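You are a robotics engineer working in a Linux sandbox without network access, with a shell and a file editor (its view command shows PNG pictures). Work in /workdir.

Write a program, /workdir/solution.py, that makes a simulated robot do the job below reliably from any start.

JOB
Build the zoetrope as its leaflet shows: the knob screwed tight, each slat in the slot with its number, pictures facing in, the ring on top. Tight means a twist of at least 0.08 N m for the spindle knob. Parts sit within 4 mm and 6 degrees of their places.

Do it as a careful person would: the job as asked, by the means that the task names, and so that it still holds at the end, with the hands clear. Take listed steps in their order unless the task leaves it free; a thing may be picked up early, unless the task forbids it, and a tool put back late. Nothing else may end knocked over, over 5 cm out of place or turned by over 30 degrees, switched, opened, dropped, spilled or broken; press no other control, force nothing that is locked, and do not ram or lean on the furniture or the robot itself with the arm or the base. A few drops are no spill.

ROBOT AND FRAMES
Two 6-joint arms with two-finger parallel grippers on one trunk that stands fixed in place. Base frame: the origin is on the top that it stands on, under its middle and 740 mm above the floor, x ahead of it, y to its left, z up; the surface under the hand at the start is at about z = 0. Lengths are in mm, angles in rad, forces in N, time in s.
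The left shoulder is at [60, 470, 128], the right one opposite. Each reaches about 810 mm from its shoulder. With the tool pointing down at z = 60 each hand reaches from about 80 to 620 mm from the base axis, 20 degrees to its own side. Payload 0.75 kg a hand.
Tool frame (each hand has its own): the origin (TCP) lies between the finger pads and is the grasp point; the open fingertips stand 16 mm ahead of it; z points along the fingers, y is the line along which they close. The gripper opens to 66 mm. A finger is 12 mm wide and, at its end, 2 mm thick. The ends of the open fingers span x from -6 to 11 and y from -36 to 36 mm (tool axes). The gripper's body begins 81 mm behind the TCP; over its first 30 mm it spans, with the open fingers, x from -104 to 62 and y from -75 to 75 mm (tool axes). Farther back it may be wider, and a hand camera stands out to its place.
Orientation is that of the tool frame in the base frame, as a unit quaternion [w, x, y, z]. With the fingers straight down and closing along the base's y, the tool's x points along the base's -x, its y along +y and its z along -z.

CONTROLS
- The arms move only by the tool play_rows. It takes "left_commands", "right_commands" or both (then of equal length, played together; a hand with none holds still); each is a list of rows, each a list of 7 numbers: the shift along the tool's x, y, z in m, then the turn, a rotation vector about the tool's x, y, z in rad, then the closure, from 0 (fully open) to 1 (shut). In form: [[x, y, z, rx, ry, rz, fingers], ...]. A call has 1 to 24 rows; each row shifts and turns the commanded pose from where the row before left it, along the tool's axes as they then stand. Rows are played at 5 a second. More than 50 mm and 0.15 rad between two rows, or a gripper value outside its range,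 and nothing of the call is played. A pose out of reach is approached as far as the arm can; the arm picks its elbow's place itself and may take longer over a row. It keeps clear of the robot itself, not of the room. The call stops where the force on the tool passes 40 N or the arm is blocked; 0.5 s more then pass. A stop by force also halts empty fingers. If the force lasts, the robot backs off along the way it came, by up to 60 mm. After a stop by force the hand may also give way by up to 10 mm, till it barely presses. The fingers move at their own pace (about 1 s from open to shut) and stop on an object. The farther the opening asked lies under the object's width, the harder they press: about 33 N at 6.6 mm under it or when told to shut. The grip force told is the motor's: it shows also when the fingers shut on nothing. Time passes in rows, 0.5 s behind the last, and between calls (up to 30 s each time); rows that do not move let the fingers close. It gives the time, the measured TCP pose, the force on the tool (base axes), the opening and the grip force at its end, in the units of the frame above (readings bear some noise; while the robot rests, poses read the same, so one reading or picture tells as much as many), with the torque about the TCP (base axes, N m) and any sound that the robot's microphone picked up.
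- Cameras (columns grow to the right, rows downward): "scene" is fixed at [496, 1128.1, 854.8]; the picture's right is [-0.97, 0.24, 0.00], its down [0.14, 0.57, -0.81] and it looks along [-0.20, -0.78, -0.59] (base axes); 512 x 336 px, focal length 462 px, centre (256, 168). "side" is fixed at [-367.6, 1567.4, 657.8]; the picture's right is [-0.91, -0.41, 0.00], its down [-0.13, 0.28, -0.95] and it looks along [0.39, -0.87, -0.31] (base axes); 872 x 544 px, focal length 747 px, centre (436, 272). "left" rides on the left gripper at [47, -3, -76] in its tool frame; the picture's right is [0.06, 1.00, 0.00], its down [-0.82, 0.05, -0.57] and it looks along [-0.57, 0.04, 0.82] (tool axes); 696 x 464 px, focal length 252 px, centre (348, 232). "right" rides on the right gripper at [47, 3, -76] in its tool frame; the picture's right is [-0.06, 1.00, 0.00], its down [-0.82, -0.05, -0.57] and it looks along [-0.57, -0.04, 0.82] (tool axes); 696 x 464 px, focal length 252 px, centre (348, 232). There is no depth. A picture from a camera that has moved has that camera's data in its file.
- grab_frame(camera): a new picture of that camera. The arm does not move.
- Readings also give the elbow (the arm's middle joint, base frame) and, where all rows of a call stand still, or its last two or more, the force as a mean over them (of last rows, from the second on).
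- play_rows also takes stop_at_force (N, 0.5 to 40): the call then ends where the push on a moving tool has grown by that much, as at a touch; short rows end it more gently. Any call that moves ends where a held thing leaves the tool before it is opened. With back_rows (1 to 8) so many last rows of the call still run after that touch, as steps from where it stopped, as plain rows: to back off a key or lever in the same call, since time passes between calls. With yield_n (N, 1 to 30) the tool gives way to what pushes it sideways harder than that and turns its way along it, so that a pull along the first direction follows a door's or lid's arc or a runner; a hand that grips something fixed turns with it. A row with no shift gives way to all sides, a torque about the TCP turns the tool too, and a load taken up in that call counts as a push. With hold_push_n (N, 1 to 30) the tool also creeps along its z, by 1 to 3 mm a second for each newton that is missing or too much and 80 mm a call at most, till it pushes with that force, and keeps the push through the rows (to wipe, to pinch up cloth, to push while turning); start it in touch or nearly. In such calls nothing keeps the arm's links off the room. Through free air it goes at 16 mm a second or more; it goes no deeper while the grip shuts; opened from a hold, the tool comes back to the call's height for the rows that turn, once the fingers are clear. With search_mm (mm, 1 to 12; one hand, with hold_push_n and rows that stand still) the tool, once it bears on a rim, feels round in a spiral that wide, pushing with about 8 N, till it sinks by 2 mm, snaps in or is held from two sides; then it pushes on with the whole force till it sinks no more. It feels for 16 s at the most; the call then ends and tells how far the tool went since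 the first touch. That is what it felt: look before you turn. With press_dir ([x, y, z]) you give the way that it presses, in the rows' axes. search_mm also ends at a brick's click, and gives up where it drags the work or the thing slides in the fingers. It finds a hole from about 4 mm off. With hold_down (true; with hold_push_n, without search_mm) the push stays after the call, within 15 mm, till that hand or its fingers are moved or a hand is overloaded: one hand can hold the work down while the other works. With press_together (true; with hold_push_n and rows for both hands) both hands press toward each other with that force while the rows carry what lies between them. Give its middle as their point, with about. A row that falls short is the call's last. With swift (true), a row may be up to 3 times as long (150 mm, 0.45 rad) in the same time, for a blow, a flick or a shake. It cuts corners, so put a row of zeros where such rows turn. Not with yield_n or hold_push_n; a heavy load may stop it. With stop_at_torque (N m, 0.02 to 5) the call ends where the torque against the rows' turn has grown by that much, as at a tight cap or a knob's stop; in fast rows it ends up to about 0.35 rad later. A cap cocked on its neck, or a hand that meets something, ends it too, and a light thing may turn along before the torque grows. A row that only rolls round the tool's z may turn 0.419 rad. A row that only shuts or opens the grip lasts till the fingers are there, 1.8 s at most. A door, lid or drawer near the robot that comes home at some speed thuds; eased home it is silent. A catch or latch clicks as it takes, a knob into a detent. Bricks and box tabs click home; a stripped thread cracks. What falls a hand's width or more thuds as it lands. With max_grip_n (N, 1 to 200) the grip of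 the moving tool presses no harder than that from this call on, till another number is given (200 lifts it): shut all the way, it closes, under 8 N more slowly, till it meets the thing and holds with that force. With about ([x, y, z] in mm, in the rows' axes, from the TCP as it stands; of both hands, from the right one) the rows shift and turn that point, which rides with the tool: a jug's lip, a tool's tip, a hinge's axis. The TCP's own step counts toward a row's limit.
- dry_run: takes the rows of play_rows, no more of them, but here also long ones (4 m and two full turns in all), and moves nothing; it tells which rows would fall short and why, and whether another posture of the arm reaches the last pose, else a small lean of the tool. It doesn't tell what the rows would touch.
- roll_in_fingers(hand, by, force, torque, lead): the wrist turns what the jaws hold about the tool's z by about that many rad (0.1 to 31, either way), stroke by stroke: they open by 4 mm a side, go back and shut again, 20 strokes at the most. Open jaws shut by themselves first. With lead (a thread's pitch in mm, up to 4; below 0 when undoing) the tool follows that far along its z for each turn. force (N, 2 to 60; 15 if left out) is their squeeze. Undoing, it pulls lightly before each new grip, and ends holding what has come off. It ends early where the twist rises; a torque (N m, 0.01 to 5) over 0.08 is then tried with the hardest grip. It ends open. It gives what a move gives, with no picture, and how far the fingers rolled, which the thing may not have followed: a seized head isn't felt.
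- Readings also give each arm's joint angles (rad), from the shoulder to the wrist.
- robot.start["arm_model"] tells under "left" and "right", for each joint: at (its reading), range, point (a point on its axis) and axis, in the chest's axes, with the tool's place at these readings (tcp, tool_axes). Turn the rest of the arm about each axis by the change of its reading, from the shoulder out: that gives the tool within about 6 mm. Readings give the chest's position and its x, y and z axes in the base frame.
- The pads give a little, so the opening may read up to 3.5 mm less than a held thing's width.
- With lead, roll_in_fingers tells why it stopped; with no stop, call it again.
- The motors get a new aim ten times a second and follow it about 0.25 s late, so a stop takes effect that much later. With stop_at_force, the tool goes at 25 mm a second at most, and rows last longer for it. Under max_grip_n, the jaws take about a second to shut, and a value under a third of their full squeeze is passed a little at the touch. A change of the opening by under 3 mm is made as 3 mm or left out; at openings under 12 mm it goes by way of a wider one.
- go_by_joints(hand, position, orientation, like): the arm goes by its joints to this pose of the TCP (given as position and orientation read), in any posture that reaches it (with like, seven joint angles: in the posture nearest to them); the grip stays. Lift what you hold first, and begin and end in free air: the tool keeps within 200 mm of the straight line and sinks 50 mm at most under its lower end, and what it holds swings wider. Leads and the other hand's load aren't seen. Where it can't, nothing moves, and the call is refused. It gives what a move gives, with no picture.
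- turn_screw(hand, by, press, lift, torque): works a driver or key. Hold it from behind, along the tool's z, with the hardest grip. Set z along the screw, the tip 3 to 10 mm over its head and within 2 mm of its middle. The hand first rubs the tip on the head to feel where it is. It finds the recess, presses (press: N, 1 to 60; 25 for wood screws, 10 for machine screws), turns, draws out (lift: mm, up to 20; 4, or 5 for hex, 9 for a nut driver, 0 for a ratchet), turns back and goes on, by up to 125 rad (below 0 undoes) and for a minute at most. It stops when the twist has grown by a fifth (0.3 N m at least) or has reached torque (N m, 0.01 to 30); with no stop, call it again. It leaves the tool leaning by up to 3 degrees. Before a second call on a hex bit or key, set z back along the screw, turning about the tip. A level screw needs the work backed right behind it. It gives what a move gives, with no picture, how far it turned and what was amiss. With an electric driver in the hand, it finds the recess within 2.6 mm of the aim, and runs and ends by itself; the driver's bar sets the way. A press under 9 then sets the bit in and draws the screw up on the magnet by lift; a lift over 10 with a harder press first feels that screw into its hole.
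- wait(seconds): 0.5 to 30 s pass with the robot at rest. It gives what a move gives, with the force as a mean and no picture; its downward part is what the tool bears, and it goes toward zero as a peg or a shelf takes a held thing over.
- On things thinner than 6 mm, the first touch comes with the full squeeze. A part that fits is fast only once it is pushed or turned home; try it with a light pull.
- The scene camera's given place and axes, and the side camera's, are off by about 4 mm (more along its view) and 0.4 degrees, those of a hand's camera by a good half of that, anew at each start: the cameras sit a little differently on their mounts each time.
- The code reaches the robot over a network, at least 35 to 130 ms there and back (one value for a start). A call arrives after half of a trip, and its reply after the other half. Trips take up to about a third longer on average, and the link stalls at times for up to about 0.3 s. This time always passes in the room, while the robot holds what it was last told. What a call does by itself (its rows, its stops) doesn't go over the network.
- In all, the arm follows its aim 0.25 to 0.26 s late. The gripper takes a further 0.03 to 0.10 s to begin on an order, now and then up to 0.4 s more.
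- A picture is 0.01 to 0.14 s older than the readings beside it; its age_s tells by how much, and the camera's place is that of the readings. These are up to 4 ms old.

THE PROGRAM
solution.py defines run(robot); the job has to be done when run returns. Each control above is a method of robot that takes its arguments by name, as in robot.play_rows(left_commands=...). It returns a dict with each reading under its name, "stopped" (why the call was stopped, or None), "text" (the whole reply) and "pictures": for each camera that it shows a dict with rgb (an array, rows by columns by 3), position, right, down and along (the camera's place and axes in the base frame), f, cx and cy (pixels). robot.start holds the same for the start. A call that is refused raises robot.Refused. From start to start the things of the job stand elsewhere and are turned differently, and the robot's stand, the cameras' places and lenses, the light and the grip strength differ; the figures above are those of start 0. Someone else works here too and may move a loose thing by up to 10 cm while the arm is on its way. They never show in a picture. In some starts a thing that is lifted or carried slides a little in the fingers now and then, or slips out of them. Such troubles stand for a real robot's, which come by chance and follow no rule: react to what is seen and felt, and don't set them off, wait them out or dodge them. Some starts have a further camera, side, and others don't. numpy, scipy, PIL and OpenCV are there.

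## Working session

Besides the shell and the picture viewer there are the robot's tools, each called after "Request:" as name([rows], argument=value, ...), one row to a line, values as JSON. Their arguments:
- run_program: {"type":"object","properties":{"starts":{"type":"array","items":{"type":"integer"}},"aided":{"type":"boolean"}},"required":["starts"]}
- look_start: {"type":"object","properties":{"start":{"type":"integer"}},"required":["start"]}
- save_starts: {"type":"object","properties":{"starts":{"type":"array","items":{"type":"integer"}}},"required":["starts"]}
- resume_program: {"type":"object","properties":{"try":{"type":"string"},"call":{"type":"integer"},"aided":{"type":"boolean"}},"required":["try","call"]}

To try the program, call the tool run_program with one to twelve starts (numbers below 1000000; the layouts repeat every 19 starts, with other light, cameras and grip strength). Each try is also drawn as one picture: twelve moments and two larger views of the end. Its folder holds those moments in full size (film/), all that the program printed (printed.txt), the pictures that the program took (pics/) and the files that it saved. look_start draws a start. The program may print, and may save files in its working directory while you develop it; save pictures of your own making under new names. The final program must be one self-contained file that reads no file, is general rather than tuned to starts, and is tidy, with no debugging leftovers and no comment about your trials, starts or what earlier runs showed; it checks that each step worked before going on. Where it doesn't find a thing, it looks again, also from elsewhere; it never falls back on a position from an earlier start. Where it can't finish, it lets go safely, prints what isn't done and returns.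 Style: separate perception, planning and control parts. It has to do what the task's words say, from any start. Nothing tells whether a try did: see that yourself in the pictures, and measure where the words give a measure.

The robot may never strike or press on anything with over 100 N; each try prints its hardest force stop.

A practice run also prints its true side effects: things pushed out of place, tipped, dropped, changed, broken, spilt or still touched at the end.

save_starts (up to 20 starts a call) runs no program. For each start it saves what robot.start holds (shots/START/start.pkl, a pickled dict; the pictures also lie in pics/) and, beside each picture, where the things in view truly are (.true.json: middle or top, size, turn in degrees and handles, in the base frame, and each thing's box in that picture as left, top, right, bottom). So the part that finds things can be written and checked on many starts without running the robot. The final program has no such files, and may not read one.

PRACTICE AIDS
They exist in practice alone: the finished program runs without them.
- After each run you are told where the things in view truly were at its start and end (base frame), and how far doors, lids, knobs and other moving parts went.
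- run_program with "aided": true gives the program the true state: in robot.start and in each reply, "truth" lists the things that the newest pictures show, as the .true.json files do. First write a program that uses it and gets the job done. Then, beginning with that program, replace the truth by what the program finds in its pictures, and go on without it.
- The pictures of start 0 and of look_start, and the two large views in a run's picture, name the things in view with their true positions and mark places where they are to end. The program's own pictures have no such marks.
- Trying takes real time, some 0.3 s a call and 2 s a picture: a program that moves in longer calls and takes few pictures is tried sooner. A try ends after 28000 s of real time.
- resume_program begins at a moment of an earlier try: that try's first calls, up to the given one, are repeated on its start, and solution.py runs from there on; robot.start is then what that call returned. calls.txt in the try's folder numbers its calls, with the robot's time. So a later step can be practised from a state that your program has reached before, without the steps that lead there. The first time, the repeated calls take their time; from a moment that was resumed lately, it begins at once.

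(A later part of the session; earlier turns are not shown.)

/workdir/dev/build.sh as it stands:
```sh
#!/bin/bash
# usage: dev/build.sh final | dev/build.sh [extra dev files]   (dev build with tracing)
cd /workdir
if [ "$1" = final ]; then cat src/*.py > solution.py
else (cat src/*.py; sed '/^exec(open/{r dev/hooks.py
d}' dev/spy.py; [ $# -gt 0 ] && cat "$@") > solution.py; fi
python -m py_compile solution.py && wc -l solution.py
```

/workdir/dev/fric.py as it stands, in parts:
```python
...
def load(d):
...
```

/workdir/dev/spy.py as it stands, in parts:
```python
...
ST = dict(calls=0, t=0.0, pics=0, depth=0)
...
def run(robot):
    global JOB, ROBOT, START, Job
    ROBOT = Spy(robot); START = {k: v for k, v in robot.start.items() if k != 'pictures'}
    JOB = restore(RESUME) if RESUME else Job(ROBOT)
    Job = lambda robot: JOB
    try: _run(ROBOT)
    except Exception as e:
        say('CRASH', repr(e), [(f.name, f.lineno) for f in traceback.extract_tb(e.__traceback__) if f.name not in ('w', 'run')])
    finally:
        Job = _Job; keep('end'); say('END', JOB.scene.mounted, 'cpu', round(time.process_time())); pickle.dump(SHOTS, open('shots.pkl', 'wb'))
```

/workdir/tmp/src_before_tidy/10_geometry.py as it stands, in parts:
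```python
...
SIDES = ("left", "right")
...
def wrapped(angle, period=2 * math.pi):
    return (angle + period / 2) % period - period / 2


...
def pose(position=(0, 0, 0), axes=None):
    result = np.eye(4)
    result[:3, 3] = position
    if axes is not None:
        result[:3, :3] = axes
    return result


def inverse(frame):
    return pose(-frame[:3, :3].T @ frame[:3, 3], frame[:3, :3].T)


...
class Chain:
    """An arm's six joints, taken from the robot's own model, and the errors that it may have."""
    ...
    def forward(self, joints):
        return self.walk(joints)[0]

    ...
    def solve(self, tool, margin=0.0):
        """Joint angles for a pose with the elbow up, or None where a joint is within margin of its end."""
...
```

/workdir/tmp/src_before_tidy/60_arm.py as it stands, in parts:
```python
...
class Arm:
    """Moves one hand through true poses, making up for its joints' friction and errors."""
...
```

```bash
cd /workdir && python - <<'E'
import sys; sys.argv=['x']; exec(open('dev/fric.py').read().split("if __name__")[0])
R=load('runs/040_start143')
prev=None
for n,rows,q,tau,gap,p in R['l']:
    if 328<=n<=342 or 394<=n<=420 or 426<=n<=440:
        print(n,rows,p,'dq',(np.round((q-prev)*1000)).astype(int),'tau',tau)
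    prev=q
E
```

```text
328 2 [295.1 334.1 260.7] dq [ -5 -14   9   1   3   0] tau [-0.22 -0.46 -0.38 -0.24 -0.14  0.04]
330 21 [511.4 371.5 135.3] dq [-277  669 -410  -22 -253 1789] tau [0.42 0.54 2.4  0.07 1.75 0.  ]
332 3 [509.4 367.3 102.9] dq [  10   12   94   -2 -118   22] tau [-0.77 -0.92 -0.75 -0.15  0.02  0.03]
333 1 [510.  366.9 101.9] dq [ 2  0  4 -2 -9  2] tau [ 0.09  1.71  0.58  0.12 -0.46  0.06]
334 1 [510.3 368.1 102.5] dq [-4  0  0  0  0 -4] tau [ 0.27  1.98  0.59  0.18 -0.61  0.05]
335 2 [510.3 368.6  97.6] dq [ 0 10 -2  0  0  0] tau [ 0.19 -0.88 -0.25  0.01  0.37 -0.04]
336 2 [509.3 368.8  92. ] dq [ 0 12  2  0  3  0] tau [-0.05  0.71  2.9  -0.12  1.71 -0.01]
337 1 [509.3 368.8  92. ] dq [ 0  0 -2  0  0  0] tau [ 0.    0.86  2.85 -0.04  1.6  -0.02]
338 2 [510.1 368.6  91.9] dq [ 0  0  0  0 -3 -1] tau [-0.06 -0.82 -0.02 -0.13  0.47 -0.04]
339 8 [510.8 368.3 149.7] dq [  -1  -33 -143    0  185    5] tau [-0.29  2.3   0.69 -0.05 -0.79  0.03]
340 24 [215.4  70.5 170.8] dq [  984  -134   127   -14    -5 -1548] tau [-0.41  0.44  2.06 -0.14  1.32  0.04]
341 7 [114.4  -1.8 158.6] dq [ 260  169 -215   -5   47 -412] tau [ 0.25  1.04  3.18 -0.    1.93  0.02]
342 1 [130.3  -3.6 158. ] dq [-40  14 -19  16   3 -30] tau [-0.03  0.43  2.76 -0.13  2.2  -0.01]
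394 2 [296.2 333.6 258.1] dq [ 0 -9  6 -2 -4  0] tau [-0.01  0.03 -0.85  0.14 -0.47 -0.  ]
396 22 [512.7 207.8 137.2] dq [  22  906 -818   -2  -82 2129] tau [ 0.01  0.35  2.53 -0.03  2.25 -0.02]
398 3 [508.9 206.9  98.4] dq [   6  -12  152   -2 -153   -5] tau [ 0.06 -0.94 -4.3   0.05 -3.21  0.01]
399 1 [509.6 206.3 106. ] dq [  0 -19   7   0 -11   0] tau [-0.07 -0.1  -3.62  0.03 -3.02 -0.01]
400 3 [508.  207.2  98.6] dq [ 1  8 10  0 -5  0] tau [-0.04 -1.56 -1.04  0.03  0.02 -0.01]
401 2 [506.4 208.1  94.8] dq [ 0  4  9  0 -2  0] tau [ 0.17 -0.89  0.11  0.08  0.47 -0.01]
402 1 [504.8 209.1  92.4] dq [0 0 7 0 0 2] tau [-0.02 -1.28 -1.33  0.07 -0.42 -0.  ]
403 1 [504.8 209.1  92.2] dq [0 0 0 0 0 0] tau [ 0.02 -0.7  -0.46 -0.1  -0.14 -0.03]
404 2 [504.7 209.5  92.2] dq [-1  0  0  0  0 -2] tau [-0.49 -0.8  -1.13 -0.23 -0.63 -0.04]
405 8 [502.6 209.3 145.6] dq [   1  -14 -154    0  185    7] tau [-0.45  1.78  0.27 -0.2  -0.84  0.05]
406 24 [152.4 151.5 291.2] dq [  756  -663   463   -17   184 -1759] tau [-0.34  0.64  2.24 -0.14  1.34  0.04]
407 7 [114.5 -13.1 164. ] dq [ 180  525 -297   -4 -236 -440] tau [0.01 1.4  3.51 0.09 2.42 0.04]
408 2 [128.3 -14.8 160.2] dq [-33  11  -5  13  -9 -31] tau [ 0.31 -0.27  1.24  0.03  1.36  0.  ]
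410 3 [148.5 -12.  158. ] dq [-46  12 -11   8  11 -51] tau [0.27 0.92 3.3  0.08 2.26 0.02]
411 1 [149.  -12.  153.1] dq [  0   0  16  -1 -16  -2] tau [-0.34 -0.5  -3.44  0.06 -2.56  0.07]
412 1 [150.  -12.1 153.1] dq [-1  0  0  0 -4 -1] tau [-0.01  1.29 -0.44  0.1  -0.92 -0.01]
413 1 [150.2 -12.4 153.4] dq [ 0  0  0 -2 -1  5] tau [-0.08  1.86  0.42 -0.01 -0.66 -0.04]
414 1 [150.5 -14.2 154.5] dq [  0  -4   4   0 -12   0] tau [-0.27 -0.33 -3.49  0.05 -2.69  0.02]
415 1 [149.5 -11.8 154.7] dq [ 0 -3  5  2  6 -9] tau [ 0.33  0.41 -1.25  0.12 -1.42  0.02]
416 1 [150.  -12.2 154.1] dq [ 0  0  2 -2 -5  5] tau [-0.   -0.8  -2.95  0.19 -1.99  0.01]
417 4 [149.8 -11.6 144.8] dq [ 0 14  5  0 -1  0] tau [ 0.8  -0.99  1.72  0.28  1.91 -0.03]
418 3 [149.7 -12.1 137.7] dq [  0  15   0   0   0 -10] tau [ 0.55 -1.34  0.19  0.2   0.91 -0.08]
419 1 [149.7 -12.  137.7] dq [ 0  0 -2  0  1  0] tau [ 0.14 -0.69 -0.11 -0.05  0.37 -0.08]
420 8 [160.6 -42.6 140.6] dq [ -13  131 -230    9   93  473] tau [ 0.13  1.29  3.41 -0.12  2.52 -0.02]
426 2 [161.4 -41.1 184.1] dq [ 0  0 -2  0  2  0] tau [0.34 1.41 3.36 0.   2.74 0.03]
427 24 [516.3 425.2 133.3] dq [-1283  -271   622     7  -351  1150] tau [-0.3   0.22 -3.17 -0.1  -2.48 -0.01]
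428 3 [509.9 476.1 127.1] dq [-112  -24   57   -1  -33  108] tau [-0.13 -0.13 -3.2   0.05 -2.23 -0.01]
430 2 [504.9 476.9 102.3] dq [   2  -18  114   -7 -129   -4] tau [-0.16  0.01 -3.32  0.09 -2.28 -0.01]
431 1 [506.5 477.  104.1] dq [ 0 -5  1  0 -9  0] tau [-0.23  0.86 -1.12 -0.01 -1.13  0.02]
432 3 [506.3 476.8  97.6] dq [ 0 14  0  0 -2  0] tau [ 0.1  -0.3   1.05  0.03  0.87  0.05]
433 1 [506.3 476.9  95.7] dq [0 5 0 0 0 0] tau [ 0.33 -0.5   0.22  0.21  0.37  0.06]
434 1 [506.3 476.9  95.5] dq [0 0 0 0 0 0] tau [-0.13 -0.84  0.28 -0.06  0.56  0.02]
435 1 [506.2 476.9  95.3] dq [0 0 0 0 2 0] tau [ 0.11 -0.5   0.46  0.07  0.66  0.02]
436 2 [506.2 476.9  95.2] dq [ 0  0  0  0  0 -3] tau [ 0.25 -0.69  0.22  0.12  0.54 -0.04]
437 8 [506.5 477.  154.7] dq [   0  -43 -136   -2  180    9] tau [ 0.3   2.12  0.68  0.21 -0.72  0.02]
438 24 [233.7  81.4 172.5] dq [ 1176   -70    40   -26    45 -1360] tau [-0.03  0.64  2.84  0.    1.67 -0.02]
439 7 [112.1   1.5 160.9] dq [ 313  174 -223   -6   56 -356] tau [0.3  0.92 3.14 0.05 2.   0.02]
440 2 [127.9  -1.3 160.8] dq [-41   9 -16  21  -5 -37] tau [ 0.03  1.26  3.4  -0.16  2.29  0.  ]
```

```bash
cd /workdir && cat >> dev/hooks.py <<'E'
PLAYS = []
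_play = Arm.play
def play(self, aims, **k):
    a0, q0, t0 = self.aim.copy(), self.joints.copy(), ST['t']; r = _play(self, aims, **k)
    PLAYS.append(dict(call=ST['calls'], side=self.side, aim0=a0, q0=q0, aims=np.array(aims), q=self.joints.copy(), ok=r, t0=t0, t=ST['t'], by=sys._getframe(1).f_code.co_name, load=self.load, opts=k))
    return r
Arm.play = play
E
sed -i "s/pickle.dump(SHOTS, open('shots.pkl', 'wb'))/pickle.dump(SHOTS, open('shots.pkl', 'wb')); pickle.dump(PLAYS, open('plays.pkl', 'wb'))/" dev/spy.py; dev/build.sh; grep -n "check_seat ring" -A40 runs/040_start144/out.txt | cut -c1-220 | head -20;  grep -n "lay_ring" -A22 runs/040_start144/out.txt | cut -c1-220
```

```text
2887 solution.py
393: 601   948  check_seat ring
394- 602   948   sight v105 disc -> False fit(0.17,10) d[ 0.   0.   0.  -1.5  2.2 -0. ]
395- 602   948   fit_at_seat v105 ring -> fit(0.94,142) fit(0.94,142) d[-0.1 -0.1  0.   1.2  0.   0.2] est [236.5   2.2 133.2] ^0.1>0 
396- 604   956  KEPT end
397- 604   956  END ['foot', 'bearing', 'disc', 'spacer', 'knob', 1, 2, 3, 4, 5, 6, 7, 8, 9, 10, 11, 12, 'ring'] cpu 69
380: 579   915  lay_ring 
381- 579   915   pick ring
382- 579   915    choose_grip ring -> (R,[-66.6  21.5  19. ]^180.0>-105,39.90) tool [ 139.9 -220.9   29.6]^0.7>75
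383- 583   923    refit v101 ring -> True fit(0.96,153) d[ 0.5 -0.2  0.  -0.2  0.1 -0.9] est [ 206.2 -242.4   17.8] ^0.1>0 
384- 587   928    close_on R -> True gap 15.0 off [-0.3  0.1 -0.6 -0.2 -0.7 -0.4]
385- 589   933   confirm_base R
386- 592   939    dial v102 None
387- 592   939    sight v102 disc -> True fit(0.93,78) d[-0.2 -0.2 -0.  -0.6  0.2 -0.5] m2 est [235.4   2.1  61.1] ^0.1>179 true [236.0, 2.0, 61.0] ^0>89.0
388- 593   939   check_load R v102 -> v103 fit(0.85,240) d[ 0.7 -0.5  0.2 -1.5  2.   0.6] slid [ 0.8 -0.3 -0.2 -2.5  0.3 -0.6]est [235.9   3.5 170.3] ^0.7>45 
389- 597   944   lower 23.5 went 18.4 [  0.    0.9 123.5] gap 15.0
390- 600   948  centre_ring 
391- 601   948   sight v104 disc -> False fit(0.15,9) d[-0.   0.  -0.   0.2  3.3 -0. ]
392- 601   948   fit_at_seat v104 ring -> fit(0.93,139) fit(0.93,139) d[-0.1 -0.1  0.   1.1  0.2  0.2] est [236.5   2.3 133.2] ^0.2>0 
393- 601   948  check_seat ring
394- 602   948   sight v105 disc -> False fit(0.17,10) d[ 0.   0.   0.  -1.5  2.2 -0. ]
395- 602   948   fit_at_seat v105 ring -> fit(0.94,142) fit(0.94,142) d[-0.1 -0.1  0.   1.2  0.   0.2] est [236.5   2.2 133.2] ^0.1>0 
396- 604   956  KEPT end
397- 604   956  END ['foot', 'bearing', 'disc', 'spacer', 'knob', 1, 2, 3, 4, 5, 6, 7, 8, 9, 10, 11, 12, 'ring'] cpu 69
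```

Request:
run_program(starts=[143,162], aided=true)

```text
start 143: the program ran to its end; ended at 1017 s after 673 calls; force stops 0; side effects: none; picture: runs/041_start143/film.png
truly, at the start (base frame, mm): zoetrope foot middle [356.0, 34.0, 47.0], turned -95.0 degrees; brass bearing middle [268.0, 149.0, 6.0], turned -151.0 degrees; slotted disc middle [271.0, 302.0, 22.0], turned 101.0 degrees; white spacer middle [314.0, 183.0, 15.0], turned -47.0 degrees; picture slat middle [486.0, -228.0, 52.0], turned -84.0 degrees; picture slat middle [511.0, 366.0, 52.0], turned -90.0 degrees; picture slat middle [502.0, -389.0, 52.0], turned -84.0 degrees; picture slat middle [511.0, 204.0, 52.0], turned -90.0 degrees; picture slat middle [511.0, 474.0, 52.0], turned -90.0 degrees; picture slat middle [480.0, -174.0, 52.0], turned -84.0 degrees; picture slat middle [511.0, 312.0, 52.0], turned -90.0 degrees; picture slat middle [496.0, -335.0, 52.0], turned -84.0 degrees; picture slat middle [511.0, 420.0, 52.0], turned -90.0 degrees; picture slat middle [475.0, -120.0, 52.0], turned -84.0 degrees; picture slat middle [491.0, -281.0, 52.0], turned -84.0 degrees; picture slat middle [511.0, 258.0, 52.0], turned -90.0 degrees
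truly, at the end (base frame, mm): zoetrope foot middle [228.0, -4.0, 47.0], turned -87.0 degrees; brass bearing middle [228.0, -4.0, 42.0], turned -104.0 degrees; slotted disc middle [228.0, -4.0, 61.0], turned 90.0 degrees; white spacer middle [228.0, -4.0, 80.0], turned -157.0 degrees; picture slat middle [170.0, 29.0, 95.0], turned 60.0 degrees; picture slat middle [194.0, 54.0, 95.0], turned 30.0 degrees; picture slat middle [228.0, 64.0, 95.0], turned 1.0 degrees; picture slat middle [261.0, 54.0, 95.0], turned -30.0 degrees; picture slat middle [286.0, 30.0, 95.0], turned -60.0 degrees; picture slat middle [296.0, -4.0, 95.0], turned -90.0 degrees; picture slat middle [286.0, -37.0, 95.0], turned -120.0 degrees; picture slat middle [262.0, -62.0, 95.0], turned -150.0 degrees; picture slat middle [228.0, -72.0, 95.0], turned -180.0 degrees; picture slat middle [195.0, -62.0, 95.0], turned 150.0 degrees; picture slat middle [171.0, -37.0, 95.0], turned 120.0 degrees; picture slat middle [161.0, -4.0, 95.0], turned 90.0 degrees
The zoetrope is built.

start 162: the program ran to its end; ended at 973 s after 652 calls; force stops 0; side effects: none; picture: runs/041_start162/film.png
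truly, at the start (base frame, mm): zoetrope foot middle [356.0, 34.0, 47.0], turned -95.0 degrees; brass bearing middle [268.0, 149.0, 6.0], turned -151.0 degrees; slotted disc middle [271.0, 302.0, 22.0], turned 101.0 degrees; white spacer middle [314.0, 183.0, 15.0], turned -47.0 degrees; picture slat middle [486.0, -228.0, 52.0], turned -84.0 degrees; picture slat middle [511.0, 366.0, 52.0], turned -90.0 degrees; picture slat middle [502.0, -389.0, 52.0], turned -84.0 degrees; picture slat middle [511.0, 204.0, 52.0], turned -90.0 degrees; picture slat middle [511.0, 474.0, 52.0], turned -90.0 degrees; picture slat middle [480.0, -174.0, 52.0], turned -84.0 degrees; picture slat middle [511.0, 312.0, 52.0], turned -90.0 degrees; picture slat middle [496.0, -335.0, 52.0], turned -84.0 degrees; picture slat middle [511.0, 420.0, 52.0], turned -90.0 degrees; picture slat middle [475.0, -120.0, 52.0], turned -84.0 degrees; picture slat middle [491.0, -281.0, 52.0], turned -84.0 degrees; picture slat middle [511.0, 258.0, 52.0], turned -90.0 degrees
truly, at the end (base frame, mm): zoetrope foot middle [233.0, 2.0, 47.0], turned -86.0 degrees; brass bearing middle [233.0, 1.0, 42.0], turned -60.0 degrees; slotted disc middle [233.0, 2.0, 61.0], turned 90.0 degrees; white spacer middle [233.0, 2.0, 80.0], turned 152.0 degrees; picture slat middle [176.0, 35.0, 95.0], turned 60.0 degrees; picture slat middle [200.0, 60.0, 95.0], turned 30.0 degrees; picture slat middle [234.0, 68.0, 95.0], turned 0.0 degrees; picture slat middle [267.0, 60.0, 95.0], turned -30.0 degrees; picture slat middle [291.0, 35.0, 95.0], turned -60.0 degrees; picture slat middle [301.0, 2.0, 95.0], turned -90.0 degrees; picture slat middle [292.0, -32.0, 95.0], turned -120.0 degrees; picture slat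 middle [267.0, -57.0, 95.0], turned -150.0 degrees; picture slat middle [233.0, -66.0, 95.0], turned 180.0 degrees; picture slat middle [200.0, -55.0, 95.0], turned 150.0 degrees; picture slat middle [176.0, -31.0, 95.0], turned 120.0 degrees; picture slat middle [166.0, 2.0, 95.0], turned 90.0 degrees
The zoetrope is built.
```

```bash
cd /workdir && cat > dev/plays.py <<'E'
import sys, re, glob, pickle, numpy as np
exec(''.join(open(f).read() for f in sorted(glob.glob('/workdir/src/*.py'))))
np.set_printoptions(precision=1, suppress=True, linewidth=220)
def load(d):
    START = pickle.load(open(d + '/k_end.pkl', 'rb'))[1]
    chest = pose(START["chest position"], np.array(START["chest axes"]).T)
    ch = {s: Chain(START['arm_model'][s], chest) for s in SIDES}
    P = pickle.load(open(d + '/plays.pkl', 'rb')); cmd = {}
    for p in P:
        s = p['side']; c = ch[s]
        if s not in cmd: cmd[s] = c.forward(p['q0'])
        p['c0'] = c.solve(cmd[s])
        cmd[s] = cmd[s] @ inverse(c.forward(p['aim0'])) @ c.forward(p['aims'][-1])
        p['c'] = c.solve(cmd[s]); p['chain'] = c
        if not p['ok'] or p['opts'].get('hold_push_n'): cmd[s] = c.forward(p['q'])
    return P
mr = lambda v: 'None' if v is None else ' '.join('%5d' % round(x * 1000) for x in v)
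if __name__ == '__main__':
    P = load('/workdir/runs/' + sys.argv[1]); lo, hi = int(sys.argv[3]), int(sys.argv[4])
    for p in P:
        if p['side'][0] == sys.argv[2] and lo <= p['call'] <= hi:
            print(p['call'], '%-7s %2d' % (p['by'], len(p['aims'])), 'dq', mr(p['q'] - p['q0']), '| cmd-q', mr(None if p['c'] is None else wrapped(p['c'] - p['q'])), '| aim-q', mr(p['aims'][-1] - p['q']), p['chain'].forward(p['q'])[:3, 3])
E
grep -n "settle failed\|TROUBLE\|close_on" runs/041_start143/out.txt | cut -c1-150; python dev/plays.py 041_start143 l 0 130
```

```text
72:  74   113    close_on L -> True gap 7.6 off [ 0.3  0.3 -0.   0.2  0.4 -1.3]
80: 104   151    close_on L -> True gap 23.2 off [-0.1  0.  -0.2 -1.2  1.4  0.4]
98: 130   187    close_on L -> True gap 22.4 off [-0.1 -0.2 -0.1  0.5 -0.3 -0.5]
116: 169   252    close_on L -> True gap 17.8 off [ 0.5  0.1 -0.4 -0.3 -0.7 -0.3]
129: 189   278    close_on R -> True gap 25.7 off [ 0.3 -0.1 -0.5 -0.3 -1.  -0.3]
177: 283   423    close_on R -> True gap 1.9 off [ 0.   0.1 -0.   0.3 -0.3 -0.7]
194: 316   472    close_on L -> True gap 1.9 off [ 0.1 -0.3 -0.1 -0.3 -0.6  1.4]
211: 344   516    close_on R -> True gap 1.9 off [ 0.7 -0.   0.1 -0.1  0.9  1. ]
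228: 372   561    close_on L -> True gap 1.9 off [-0.4  0.1  0.1  0.6 -2.   1.2]
245: 400   602    close_on L -> True gap 1.9 off [-0.2 -0.2  0.   0.4  0.2 -0.7]
262: 427   645    close_on R -> True gap 1.9 off [ 0.1 -0.2  0.2 -1.   0.1  0.8]
279: 461   694    close_on L -> True gap 1.9 off [ 0.2  0.   0.1 -0.7  0.4 -0.8]
296: 491   738    close_on R -> True gap 1.9 off [ 0.2 -0.6 -0.1  0.8 -0.7  0.2]
313: 520   782    close_on L -> True gap 1.9 off [-0.3  0.3 -0.1 -0.3 -0.1 -1.7]
330: 551   828    close_on R -> True gap 1.9 off [ 0.3 -0.1  0.  -0.5 -0.6 -3.2]
347: 578   872    close_on R -> True gap 1.9 off [ 0.4  0.4 -0.2 -0.8  1.3 -0.2]
364: 610   920    close_on L -> True gap 1.9 off [ 0.2 -0.1  0.4  0.1 -0.5  0.3]
378: 634   957    close_on R -> True gap 14.9 off [-0.3  0.4 -0.  -0.3  0.7 -2.7]
4 follow  14 dq   393  -250   202    -8  -146  -865 | cmd-q    -3    -9     1     8     0    -6 | aim-q    -3    -9     1     8     0    -6 [163.9 148.2 321.1]
6 follow   7 dq  -350   -90    87    13   353     3 | cmd-q   -11   -13    11     2     5    -9 | aim-q    -9   -20    14    -2     2    -9 [206.6 278.8 321.5]
8 follow  10 dq  -841  -220   178    -4   -42   -24 | cmd-q    15    -3     4   -11    -6    17 | aim-q    12   -10     5    -4    -8    15 [246.8 456.3 321.2]
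10 follow   8 dq   -72   537  -514    -1  -270    26 | cmd-q     4     7   -16   -14    -4     3 | aim-q    -4    -6   -10    -3    -5    -5 [460.9 469.6 315.7]
12 follow   8 dq   493  -140   127    -8  -207   -10 | cmd-q     2   -14     8    -5    -8    -3 | aim-q    -2   -20     9     5    -5    -2 [413.  281.7 339.7]
14 follow   7 dq  -191  -531   846    24  -502   -11 | cmd-q     9    -3     8   -18   -10    13 | aim-q     8   -10     7   -13    -2    11 [335.2 381.3 242.6]
16 follow   8 dq   347   342  -222    28   446   -17 | cmd-q     6     5    -1    -1    -2     4 | aim-q     5   -10    -2     7     2     3 [278.6 292.8 198.6]
18 follow   9 dq   270  -267   350  -257  -285   966 | cmd-q     2    -8     8    -6    -8     3 | aim-q    -1   -15     4     0    -4    -4 [235.2 304.2 166.7]
20 follow  14 dq  -150   416  -389   191   289 -1441 | cmd-q    -6     7    -4     0     1    -7 | aim-q    -6    -2    -5     4     5    -9 [277.3 265.5 166.5]
22 follow   8 dq   188   381  -540    69  -222   481 | cmd-q     2     7   -10     3    -2     1 | aim-q     4     2   -16     3     1     4 [335.8  62.5 187. ]
24 follow   8 dq   118    63    15  -226   -42   784 | cmd-q     1     1     3     2    -4     2 | aim-q     2    -4     4     2    -4     4 [326.3  45.9 155.4]
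26 follow  10 dq  -132   173  -333   259   260 -1059 | cmd-q    -4    -4     8     9    -6    -4 | aim-q    -1    -4    12     4    -6    -3 [355.5  34.9 166.6]
28 follow  12 dq  -454  -816   735   -22   193   272 | cmd-q    -4    -3     2    -8     6     3 | aim-q     0     0    -7   -13    10     6 [293.3 332.6 261.1]
48 follow   9 dq   -72    92   342  -102 -1070   160 | cmd-q    -1     6     6   -16    -9     7 | aim-q     1    -4     8   -13   -10     8 [428.3 311.9 175.5]
50 follow   5 dq  -159  -104    97  -194    20   301 | cmd-q     5   -14     1   -24    13    20 | aim-q     4   -20     3   -12    18    14 [423.3 401.5 176.7]
52 follow  10 dq   237    31  -453   286  1058  -457 | cmd-q     9     8   -12    -5     6     3 | aim-q     0     0    -6     4     2    -5 [296.6 331.5 260.1]
60 follow   9 dq   488   341   178    -5  -687     4 | cmd-q    -1     6    -2     4     1    -8 | aim-q    -1    -1     0    10    -2   -10 [267.5 145.6 102.7]
62 follow   2 dq  -164   -13   -27    13    29   -19 | cmd-q     2   -10   -18    -3    10     6 | aim-q     5   -15   -10    -3     6     9 [318.  179.9 115.2]
64 follow   8 dq  -314  -327  -163   -10   660    24 | cmd-q    -6   -13    -4    -5     4     3 | aim-q   -16   -21     6     0     0    -8 [297.  328.5 263.5]
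67 set_gap  2 dq    -5    -5    -2     3     0     3 | cmd-q    -1    -8    -3    -8     4     0 | aim-q     0   -14    -3    -5     2    -2 [297.1 329.4 265.5]
69 follow  12 dq   461   926  -753    -3  -152   -91 | cmd-q     1     7   -12     1     2     1 | aim-q     4     3   -16     0     2     1 [354.3  32.9 114. ]
71 follow   3 dq     1     5    94     4  -129    -1 | cmd-q     1     4     9     2    -8     1 | aim-q     3    -1    12    -1    -8     2 [355.4  29.2  83.5]
72 nudge    3 dq     1    22     0     1    -1    -1 | cmd-q    -2     6     0     1    -4     0 | aim-q    -1     3     0    -1     1     1 [354.4  29.9  71.6]
73 follow   1 dq     0     0     0     0     0     0 | cmd-q    -2     5     0     1    -4     0 | aim-q     0     2     0    -1     1     1 [354.5  29.9  71.5]
74 set_gap  2 dq    -1     5    -3    -2     5     0 | cmd-q    -1     0     3     3    -8     1 | aim-q     1    -3     3     1    -4     2 [355.2  30.9  69.9]
75 drag     6 dq     4    -8    13    -4     0    28 | cmd-q    28   -27     7     6     6     5 | aim-q    30   -30     6     4    11     6 [352.5  32.5  70.1]
76 drag     7 dq    39   -25    44    -6   -12    53 | cmd-q    43   -26     3    13     0     6 | aim-q    45   -28     3    11     5     7 [331.9  28.6  70. ]
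77 drag     7 dq    56   -10    17    -1    -9    52 | cmd-q    40   -27     5    15     1     7 | aim-q    42   -29     4    13     6     8 [305.9  16.   70.1]
78 drag     6 dq    50    -6    11     6    -2    40 | cmd-q    31   -34    18     9    -7     8 | aim-q    33   -37    17     7    -2     9 [280.9   5.7  70.1]
79 drag     3 dq    26   -16    27    -2   -10    38 | cmd-q    37   -33    16    12    -8     2 | aim-q    39   -36    15    10    -3     3 [267.3   4.2  70.2]
80 drag     6 dq    32   -12    20    -2   -13    33 | cmd-q    44   -29     9    14    -1     8 | aim-q    46   -32     8    12     4    10 [251.7   0.1  70.3]
81 drag     6 dq    51    -4     6     1     0    48 | cmd-q    35   -30    10    13    -4     3 | aim-q    37   -32     9    11     1     4 [226.5  -7.8  70.5]
82 drag     1 dq     0    -1     2     1    -1     0 | cmd-q    32   -31    13    11    -5    -1 | aim-q    34   -34    12    10     0     0 [226.4  -7.7  70.5]
83 drag     1 dq     1    -3     4     0    -2     0 | cmd-q    27   -31    13    11    -4    -5 | aim-q    29   -33    12     9     0    -4 [225.7  -7.3  70.7]
84 follow   1 dq     0    -1     1     0    -1    -1 | cmd-q     1   -15     6     5    -3    -3 | aim-q     3   -17     6     3     1    -2 [225.8  -7.2  70.6]
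85 set_gap  2 dq     0    -1     1     0     0    -1 | cmd-q     1   -14     5     5    -3    -2 | aim-q     3   -17     6     3     1    -2 [225.7  -7.1  70.6]
86 follow   9 dq    -1   -24  -157     1   192    -6 | cmd-q     1   -33     4     4    -4     1 | aim-q     3   -35     2     2     0     2 [226.1  -8.2 129.4]
87 set_gap  2 dq     0    -1    -6    -1     4     1 | cmd-q     1   -33     9     5    -8     1 | aim-q     3   -21     1     4    -2    -3 [226.5  -8.5 131.4]
88 follow   5 dq    -2  -381   417     3  -327  -196 | cmd-q    -2   -21     4     8    -6    -4 | aim-q    -1   -10    -3     8     0    -8 [213.5  30.3 190.4]
90 follow   8 dq   117    64     9  -221   -48   791 | cmd-q     7     3     6    -1    -3     7 | aim-q     7     7     8    -4     0     6 [202.7  14.5 162.3]
92 set_gap  2 dq     4     4     0    -8     1     7 | cmd-q     3    -1     6     7    -4     0 | aim-q     0    -1     7     5    -3    -4 [202.5  14.3 160.5]
93 follow   9 dq  -350   -45   380   238  -111 -1123 | cmd-q     0   -19     6     4    -1    -2 | aim-q    -5   -18     4     0     1    -4 [264.2 143.3  63. ]
95 follow   3 dq    -3    53    41     2  -121    -8 | cmd-q     0    -2    19     3   -13     1 | aim-q    -3     0    19     2   -14     0 [268.2 139.7  32.5]
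96 nudge    1 dq     0     1     2    -2    -1     0 | cmd-q     4   -12    23    -2   -15     8 | aim-q     0    -9    14    -2    -8     4 [268.3 140.4  31.9]
97 nudge    1 dq     1     0    13     0   -12     8 | cmd-q     3   -11    13     6    -6     0 | aim-q    -1    -8     0     5     4    -4 [266.8 142.4  28.7]
98 nudge    1 dq     0    -1     0     0     1   -10 | cmd-q     3   -25    10     2   -13     5 | aim-q     0   -22     0     0    -7     4 [266.7 142.4  28.9]
99 nudge    1 dq     0    -6    -1     0   -13    10 | cmd-q     3   -20    11     2    -2     1 | aim-q     0   -15     1     0     6    -4 [268.8 139.6  31.8]
100 nudge    1 dq     0     0     4    -1     4    -7 | cmd-q     3     2     6     3     6     2 | aim-q     0     5    -4     1    10     1 [267.6 141.5  30.7]
101 nudge    3 dq     0    27     2     1     2     0 | cmd-q     3     5     8     1    -3     3 | aim-q     0     6    -2    -1    -2     0 [265.3 144.7  19.6]
102 nudge    1 dq     0     1     1     0     3     0 | cmd-q     3     4     9     2    -4     3 | aim-q     0     4    -1     0    -3     0 [264.6 145.6  18.9]
103 follow   1 dq     0     1    -1     0     2     0 | cmd-q     3     2    10     2    -6     3 | aim-q     0     1     0     0    -5     0 [264.5 145.7  18.8]
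104 set_gap  2 dq     0     0     0     2    -1    -2 | cmd-q     3     1    10     0    -5     5 | aim-q     0     2    -1    -2    -3     2 [264.4 145.6  18.7]
105 follow   7 dq    -1   -82   -49    -4   139     4 | cmd-q     4   -19    -3     2    -1     3 | aim-q     0   -18   -13     1     1     0 [263.1 148.   62.1]
106 follow   8 dq   238   321  -779    -8   456   245 | cmd-q     2     0     4     6    -9    -1 | aim-q     0     3    -3     2    -5    -2 [223.3  -5.5 140.9]
107 follow   1 dq    -6     2    51    10   -57   -12 | cmd-q     1     4     5     6    -3     0 | aim-q     0     5    -4    -2     6     3 [224.3  -5.2 124.6]
109 nudge    1 dq    -1   -12    49     1   -57    -1 | cmd-q     4   -29     8     7    -6    -3 | aim-q     1   -30     8     4    -4    -5 [224.7  -4.8 116.2]
110 nudge    1 dq     0    -9     7     3    -7     0 | cmd-q     2   -33    15     7   -15    -4 | aim-q     0   -29    14     3   -13    -5 [224.   -4.9 118.6]
111 nudge    1 dq     0    -6     4     0   -12    -7 | cmd-q     3   -34    17     4   -12     2 | aim-q     0   -24    13     0    -4     1 [224.5  -6.2 120.5]
112 nudge    1 dq     0    -1     0     0     2    -2 | cmd-q     3   -32     8     4    -2     0 | aim-q     0   -19     0     0     6    -2 [224.6  -5.9 121.3]
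113 nudge    1 dq     0    -3     0     0     1     0 | cmd-q     2   -30     7     4     0     7 | aim-q     0   -16     0     0     6     4 [224.5  -5.7 122.7]
114 nudge    1 dq     1    -1     4    -2     0     0 | cmd-q     2    -8     4     6     1     3 | aim-q    -1     5    -4     2     6     0 [224.2  -4.9 122.1]
115 nudge    5 dq     0    14     4    -1     0     0 | cmd-q     3     9     3     5    -3     4 | aim-q     0    21    -4     1     0     0 [224.1  -3.9 113.8]
116 nudge    3 dq     0     0     0     0     0     0 | cmd-q     3    10     7     4    -3     4 | aim-q     0    22     0     0     0     0 [224.2  -3.9 113.6]
117 feel_round  3 dq     1    48    83     0  -131    -2 | cmd-q     1   -38   -76     4   127     5 | aim-q    -1   -26   -83     0   131     2 [224.6  -6.   65.7]
118 follow   3 dq     2     3    30    -6   -44    14 | cmd-q     3     2    14    -3    -9     6 | aim-q     3     2    13    -3    -9     6 [224.8  -5.9  55.7]
119 follow   1 dq     0     0     0     0    -1    -1 | cmd-q     3     2     7    -3    -2     4 | aim-q     3     2     7    -3    -2     4 [224.8  -5.9  55.8]
120 set_gap  2 dq     2     8     2    -1     5     4 | cmd-q     1    -5     5    -1    -7     0 | aim-q     1    -6     5    -1    -8    -1 [223.5  -4.2  51.4]
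121 follow   8 dq     0   -60  -173     4   246     2 | cmd-q    -4   -33   -10    -1    -4    -2 | aim-q    -4   -34   -10    -1    -5    -3 [221.8  -3.5 131.8]
123 set_gap  2 dq     0    -1    -5    -3     3     0 | cmd-q    -4   -33    -5     2    -8    -2 | aim-q    -3   -21    -3     4    -2    -2 [222.4  -3.7 133.5]
124 follow  11 dq  -559  -668  1100    15  -427  -376 | cmd-q   -10   -21     3     3    -3    -3 | aim-q    -5   -14     3    -8     8     7 [268.7 293.7  82.9]
126 follow   3 dq    -8    55    71    -2  -155     0 | cmd-q    -2     1     4   -10   -12    11 | aim-q     4     4     7   -13   -10    13 [272.3 295.5  50.8]
127 nudge    1 dq     7     2     0   -11   -11    10 | cmd-q     0     0    -3    -3    -6     1 | aim-q     1     2     0     3     1    -4 [273.6 294.3  50.1]
128 nudge    3 dq    -1    41     1     1    -2    -1 | cmd-q    -1     4    -5    -3    -4     3 | aim-q     1     5    -1    -1     2     1 [270.9 296.5  38.7]
129 follow   1 dq     0     5     0     0     0     0 | cmd-q    -2    -3    -5    -3    -4     3 | aim-q     0    -3    -1     0     2     1 [270.5 296.7  37.4]
130 set_gap  2 dq     0     0     0     0    -1     0 | cmd-q    -2    -3    -5    -3    -3     3 | aim-q     0     1    -1    -1     2     1 [270.6 296.6  37.4]
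```

```bash
cd /workdir && python dev/plays.py 041_start143 l 300 440; python - <<'E'
exec(open('dev/plays.py').read().split("if __name__")[0])
for run in ('041_start143','041_start162'):
    P=load('runs/'+run)
    for s in SIDES:
        D=np.array([wrapped(p['c']-p['aims'][-1]) for p in P if p['side']==s and p['c'] is not None and p['ok'] and not p['opts']])*1000
        print(run,s,'cmd-aim mean',D.mean(0),'sd',D.std(0),'max',np.abs(D).max(0))
E
```

```text
304 set_gap  2 dq    -3   -12     6     3     4     1 | cmd-q    -3   -11     5     0   -10     4 | aim-q     4    -5     1    -3    -2     6 [294.6 335.7 263.1]
306 follow  21 dq  -273   667  -400   -18  -255  1800 | cmd-q   -10    -6    -3     3   -16     4 | aim-q    -3    -3    -1    -4   -12     5 [508.9 370.2 137.1]
308 follow   3 dq     6    19    89    -5  -138    11 | cmd-q    -5    -9    10     5   -11     1 | aim-q     1    -4     9    -1     0     0 [512.1 368.  102.2]
309 nudge    1 dq     0     0     2     1     5     0 | cmd-q    -7   -33     2     0    -4     2 | aim-q     0   -23    -2    -7     4     4 [510.8 368.2 101.5]
310 nudge    1 dq     0    -1     0     0     0    -1 | cmd-q    -7   -36     3    -1    -8    -1 | aim-q     0   -23     0    -6     0     1 [510.7 368.3 101.7]
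311 nudge    1 dq     0    -3    -1    -1     0    -1 | cmd-q    -8   -36     4    -1   -12    -1 | aim-q     0   -21     1    -5    -4     1 [510.9 368.4 103.2]
312 nudge    3 dq     1    15     1    -1    -4     0 | cmd-q    -8    -6     1     4    -4    -2 | aim-q    -1    11    -1     1     4     0 [510.9 368.2  95.8]
313 nudge    1 dq     0     2     3     0    -2     0 | cmd-q    -7    -4    -1     3    -6    -1 | aim-q     0     8    -3     0     2     0 [510.2 368.4  94. ]
314 nudge    1 dq     0     1     1     0    -1     0 | cmd-q    -8    -7     2     3    -7    -1 | aim-q     0     5    -1     0     1     0 [510.2 368.4  93.6]
315 follow   1 dq     0     0     0    -1     3     0 | cmd-q    -8   -10     2     4   -10    -2 | aim-q     0     2     0     1    -2     0 [509.8 368.6  93.6]
316 set_gap  2 dq     0     0     0     1    -2     0 | cmd-q    -8   -10     2     3    -9    -1 | aim-q     0     2    -1    -1     2     0 [510.  368.3  93.6]
317 follow   8 dq    -4   -41  -131     2   178    -1 | cmd-q    -5   -35    -5     1    -7    -1 | aim-q     3   -20   -12    -2     5     0 [509.5 369.6 151.1]
319 follow  35 dq  1233    46  -109   -19    61 -1950 | cmd-q    -4    -1   -17    -1    -8     4 | aim-q    -7     5   -24    21     4    -5 [119.6  -0.6 162.1]
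320 follow   2 dq   -39     9   -14    16    -2   -27 | cmd-q    -8     2   -20     3    -6    -2 | aim-q    -3     6   -14     8     0    -8 [135.4  -2.2 162. ]
322 follow   3 dq   -47    27   -34    10     8   -57 | cmd-q    -5    -4   -10     0    -9     3 | aim-q     0    -3     2     1    -4     2 [156.9  -5.1 159.2]
323 nudge    1 dq     0     0    13     3   -16     0 | cmd-q    -3   -28     6     0   -12     5 | aim-q     0   -23    10     3    -2     0 [156.5  -5.6 155.5]
324 nudge    1 dq     0     0     1    -1     1     6 | cmd-q    -3   -29    -3    -1    -4     3 | aim-q     0   -21    -1     1     5    -2 [156.6  -5.3 155.5]
325 nudge    4 dq     0    19     1    -1    -2    -3 | cmd-q    -3     0    -6    -2    -5     6 | aim-q     0     9    -1     1     2     3 [156.8  -5.8 145.9]
326 nudge    3 dq     1    14     4     0    -5     0 | cmd-q    -4     3    -9    -2    -2     3 | aim-q    -1    11    -4     0     5     0 [156.6  -6.1 137.7]
327 follow   1 dq     2     2    -3    -3     2     1 | cmd-q    -5    -9    -6     0    -7     3 | aim-q    -2     0    -1     3     1     0 [156.4  -6.4 137.6]
328 follow   9 dq   -12   144  -250    17    95   537 | cmd-q    -8    -4   -11     2    -3     2 | aim-q    -4     6    -7     2     5     0 [167.3 -41.  139.9]
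329 nudge    1 dq    -1     5    -3     0     3     0 | cmd-q    -4    -5    -1     0   -10     2 | aim-q     1     5     3     0    -3     0 [167.7 -40.9 138.4]
330 follow   1 dq     0     1    -2     0     3     0 | cmd-q    -4    -9     1     0   -13     2 | aim-q     1     1     5     0    -6     0 [167.7 -40.8 138.5]
331 set_gap  2 dq     0     1    -1     0     0     0 | cmd-q    -4    -9     1     0   -14     2 | aim-q     1     1     4     0    -4     0 [167.6 -40.9 138.4]
332 follow   7 dq     0    19  -188     2   168    11 | cmd-q    -4   -11    -1     0   -12    -2 | aim-q     1     2    -3     0     0    -4 [167.5 -40.3 184.5]
335 follow  15 dq  -865  -933  1030    -9  -120  -333 | cmd-q    -2   -21     8     2   -13     7 | aim-q    16   -14    -7   -14     8    22 [298.6 334.8 257. ]
362 set_gap  2 dq    -2    -9     7    -1    -3     0 | cmd-q     0   -13     1     3   -10     7 | aim-q     3    -9    -3    -5     2     2 [297.5 336.2 257.3]
364 follow  22 dq    41   904  -820    -9   -79  2151 | cmd-q    -3    -9     3     2   -17     5 | aim-q     1   -11    18    -5   -16     1 [511.2 205.9 139. ]
366 follow   3 dq     0   -17   161     0  -161   -21 | cmd-q    -2   -28    -3     3    -8    -1 | aim-q     3   -22    -6    -3     2    -3 [508.3 207.7  99.8]
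367 nudge    1 dq    -1    -1   -15     3     4     0 | cmd-q    -5   -33    -7     3   -10     1 | aim-q     1   -23     0    -3    -4     0 [510.7 206.  104.8]
368 nudge    3 dq     1    14    -2     1    -1     0 | cmd-q    -6    -2    -3     5    -5     2 | aim-q    -1    10     2    -1     1     0 [510.7 205.4  98.3]
369 nudge    1 dq     0     5     0     0     1     1 | cmd-q    -5    -2    -5     6    -6     1 | aim-q     0     6     0     0    -1    -1 [510.4 205.5  95.7]
370 nudge    1 dq     0     1     1    -1     1     0 | cmd-q    -5    -3    -6     6    -6     2 | aim-q     0     5    -1     1    -1     0 [510.1 205.8  94.7]
371 follow   1 dq     0     3    -5     0     6     0 | cmd-q    -5    -9    -1     6   -13     2 | aim-q     0    -1     4     0    -7     0 [510.1 205.8  94.9]
372 set_gap  2 dq     0     0     0     4    -2    -1 | cmd-q    -5    -9    -1     2   -10     3 | aim-q     0     1     0    -3     0     1 [510.1 205.   94.8]
373 follow   8 dq     0   -10  -184     0   193     7 | cmd-q    -6   -33     9     2   -14     0 | aim-q     0   -19     4    -3    -1    -2 [511.  204.3 155.1]
375 follow  34 dq   923  -180   275   -27   -81 -2220 | cmd-q    -5    -4   -16    -1     2     7 | aim-q    -7     8   -28    12    18     1 [119.2  -5.4 162.2]
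376 follow   2 dq   -39    15   -24    13    10   -28 | cmd-q    -8    -7    -8     4    -6    -1 | aim-q    -2     1    -4     4    -1    -5 [135.9  -6.6 162.2]
378 follow   3 dq   -43    11   -15     2    -3   -47 | cmd-q    -7    -8    -3     4   -12    -5 | aim-q    -1     1    -1     3    -4    -7 [157.   -6.9 161.2]
379 nudge    1 dq     0     0    23     2   -12    -7 | cmd-q    -4   -30     3     5   -12    -3 | aim-q     0   -21     0     4    -3    -2 [156.2  -4.6 154.4]
380 nudge    1 dq     0    -2     1     5    -7    -1 | cmd-q    -4   -34    -1     0   -13     0 | aim-q     0   -23    -1    -1    -4     1 [155.5  -5.8 155.2]
381 nudge    1 dq     0    -3     0    -8    -2     0 | cmd-q    -5   -34     0     1   -13     3 | aim-q     0   -20     0     1    -3     4 [157.   -5.8 156.9]
382 nudge    1 dq     0    -4     2     3    -3     1 | cmd-q    -4   -31    -2     5    -6     4 | aim-q     0   -16    -2     4     3     4 [156.6  -6.1 158.2]
383 nudge    4 dq     0    20     5     3    -7     0 | cmd-q    -5    -1    -7    -1    -2     1 | aim-q     0    12    -5    -3     7     0 [156.1  -7.2 147.3]
384 nudge    3 dq     1    13     3     0    -6     3 | cmd-q    -5     0    -5     2    -2    -2 | aim-q    -1    13    -3     0     6    -3 [156.   -8.1 139.9]
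385 follow   1 dq     0     1     0    -1     0    -3 | cmd-q    -5   -12    -5     3    -6     1 | aim-q    -1     1    -3     1     3     1 [156.   -8.1 139.5]
386 follow   8 dq   -10   124  -222    12    85   490 | cmd-q    -8     2   -21     5     2     4 | aim-q    -4    16   -18     2    10     1 [165.6 -38.9 143.7]
387 nudge    1 dq    -1     1    10     2   -10     0 | cmd-q    -4    -4   -14     1     2     3 | aim-q     1     9   -10    -2    10     0 [165.7 -38.8 140.3]
388 follow   1 dq     0     0     1    -1     1     0 | cmd-q    -4   -11   -11     2    -6     3 | aim-q     0     2    -8    -1     2     0 [165.5 -38.5 140.1]
389 set_gap  2 dq     0     0     0     2     0     0 | cmd-q    -4   -11   -11    -1    -6     3 | aim-q     1     2    -7    -4     3     0 [165.2 -38.6 140.1]
390 follow   7 dq     0     4  -168     0   156     9 | cmd-q    -4    -3   -14     1    -3     0 | aim-q     1    12   -14    -2     8    -3 [165.1 -37.4 188.2]
392 set_gap  2 dq     0     4    -9     1     6    -4 | cmd-q    -4    -8    -5     0    -9     4 | aim-q     1     0     1    -3    -2     5 [165.1 -37.8 188.6]
394 follow  26 dq -1384  -256   630    -3  -350  1250 | cmd-q    -4   -36    13     2   -12     7 | aim-q     2   -42     6   -18     1    14 [510.1 477.2 126.1]
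396 follow   2 dq    14     0    77   -18  -115    31 | cmd-q    -3   -34    16     1   -16     2 | aim-q    -1   -21    11    -7    -7     1 [511.9 474.9 103.7]
397 nudge    1 dq    -6     0     1    -1    -2    -5 | cmd-q    -7   -23     7    -1    -6     0 | aim-q    -2    -8    -1    -6     6     0 [511.9 477.7 103.6]
398 nudge    3 dq     0    23     1     0    -2     0 | cmd-q    -4   -10     7     4    -9     1 | aim-q     0     5    -1     0     2     0 [511.3 477.8  92.8]
399 follow   1 dq     0     0     0     0     0     0 | cmd-q    -4   -11     6     4    -9     1 | aim-q     0     2    -1     0     2     0 [511.3 477.7  92.7]
400 set_gap  2 dq     0     0     6     1    -7     0 | cmd-q    -4   -11     1     3    -2     1 | aim-q     1     2    -7     0     9     0 [511.  477.8  91.1]
401 follow   8 dq     0   -38  -134    -1   180     1 | cmd-q    -5   -42     6     4    -9    -1 | aim-q     0   -27    -5     1     2    -2 [511.6 477.5 147.6]
403 follow  35 dq  1474    84  -169   -15    77 -1714 | cmd-q    -4     3   -25    -1    -1     4 | aim-q   -10     4   -27    21     7    -9 [117.4  -3.9 158.6]
404 follow   2 dq   -40     8   -12     9     0   -34 | cmd-q    -9     6   -32     5     5     1 | aim-q    -4     6   -18    12     5    -5 [135.1  -4.2 158.4]
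406 follow   3 dq   -46    32   -45    16    10   -53 | cmd-q    -8    -3   -14     1    -5     3 | aim-q    -3    -6     9    -1    -7    -2 [155.4  -9.4 156.7]
407 nudge    1 dq     0     0    14    -3   -11     0 | cmd-q    -5   -29     4    -5   -14     6 | aim-q     0   -26    13    -3    -8     0 [156.   -8.4 152.2]
408 nudge    4 dq     1    16     5    -2    -8     1 | cmd-q    -7     5   -14     1     1     4 | aim-q    -1    11    -5     2     8    -1 [156.   -9.2 142.9]
409 nudge    3 dq    -1    13     6     1    -6     1 | cmd-q    -5     6   -14    -2    -1     5 | aim-q     1    12    -6    -1     6    -1 [156.2  -9.3 134.7]
410 follow   1 dq     1     1    -2    -2     2    -1 | cmd-q    -6    -5   -12    -1    -7     6 | aim-q     0     1    -4     1     1     0 [156.1  -9.3 134.8]
411 follow   9 dq   -16   142  -247    19    95   517 | cmd-q    -8    -1   -19     1     0     5 | aim-q    -2     5    -9     1     7    -1 [168.4 -42.6 136.4]
412 nudge    1 dq    -1     2     1     0    -7     5 | cmd-q    -6     2   -11     0     0     0 | aim-q     1     8    -1     0     7    -5 [169.1 -43.7 135.3]
413 follow   1 dq     0     2    -3     0     4     0 | cmd-q    -6    -6    -8     0    -8     3 | aim-q     1     0     3     0    -1    -3 [169.2 -43.5 135.3]
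414 set_gap  2 dq     0     0     2     1    -2     0 | cmd-q    -6    -6   -10    -1    -6     3 | aim-q     1     2    -2    -1     4    -3 [169.  -43.5 134.8]
415 follow   7 dq     1    14  -177    -2   154    10 | cmd-q    -6    -3   -16     2     1     2 | aim-q     0     7   -13     2    13    -4 [169.3 -43.9 180.3]
418 follow  15 dq  -862  -928  1009    -5   -87  -334 | cmd-q    -4   -30    19     0   -16     9 | aim-q    13   -22     8   -15    -3    18 [299.8 333.3 259.1]
041_start143 left cmd-aim mean [-3.5 -4.8 -2.6  1.  -5.6  1.6] sd [4.2 6.8 7.1 5.2 4.5 3.8] max [20.1 18.5 22.6 22.  21.3 15.6]
041_start143 right cmd-aim mean [-0.4  2.2 -0.4 -2.9  3.6 12.2] sd [ 5.  12.3 15.1  9.1  6.3 10.4] max [33.  25.5 34.2 24.6 21.  40.4]
041_start162 left cmd-aim mean [ -1.6   8.1 -10.3  -3.1   3.4   3.6] sd [ 5.5 10.  12.2  8.5  6.7  7.3] max [18.7 30.1 42.7 23.7 16.6 30. ]
041_start162 right cmd-aim mean [ 0.9 -1.9  5.6 -1.4 -0.2 11.3] sd [ 4.9 13.  16.7  9.1  7.4 11.7] max [28.4 34.3 62.3 29.7 25.3 35.5]
```

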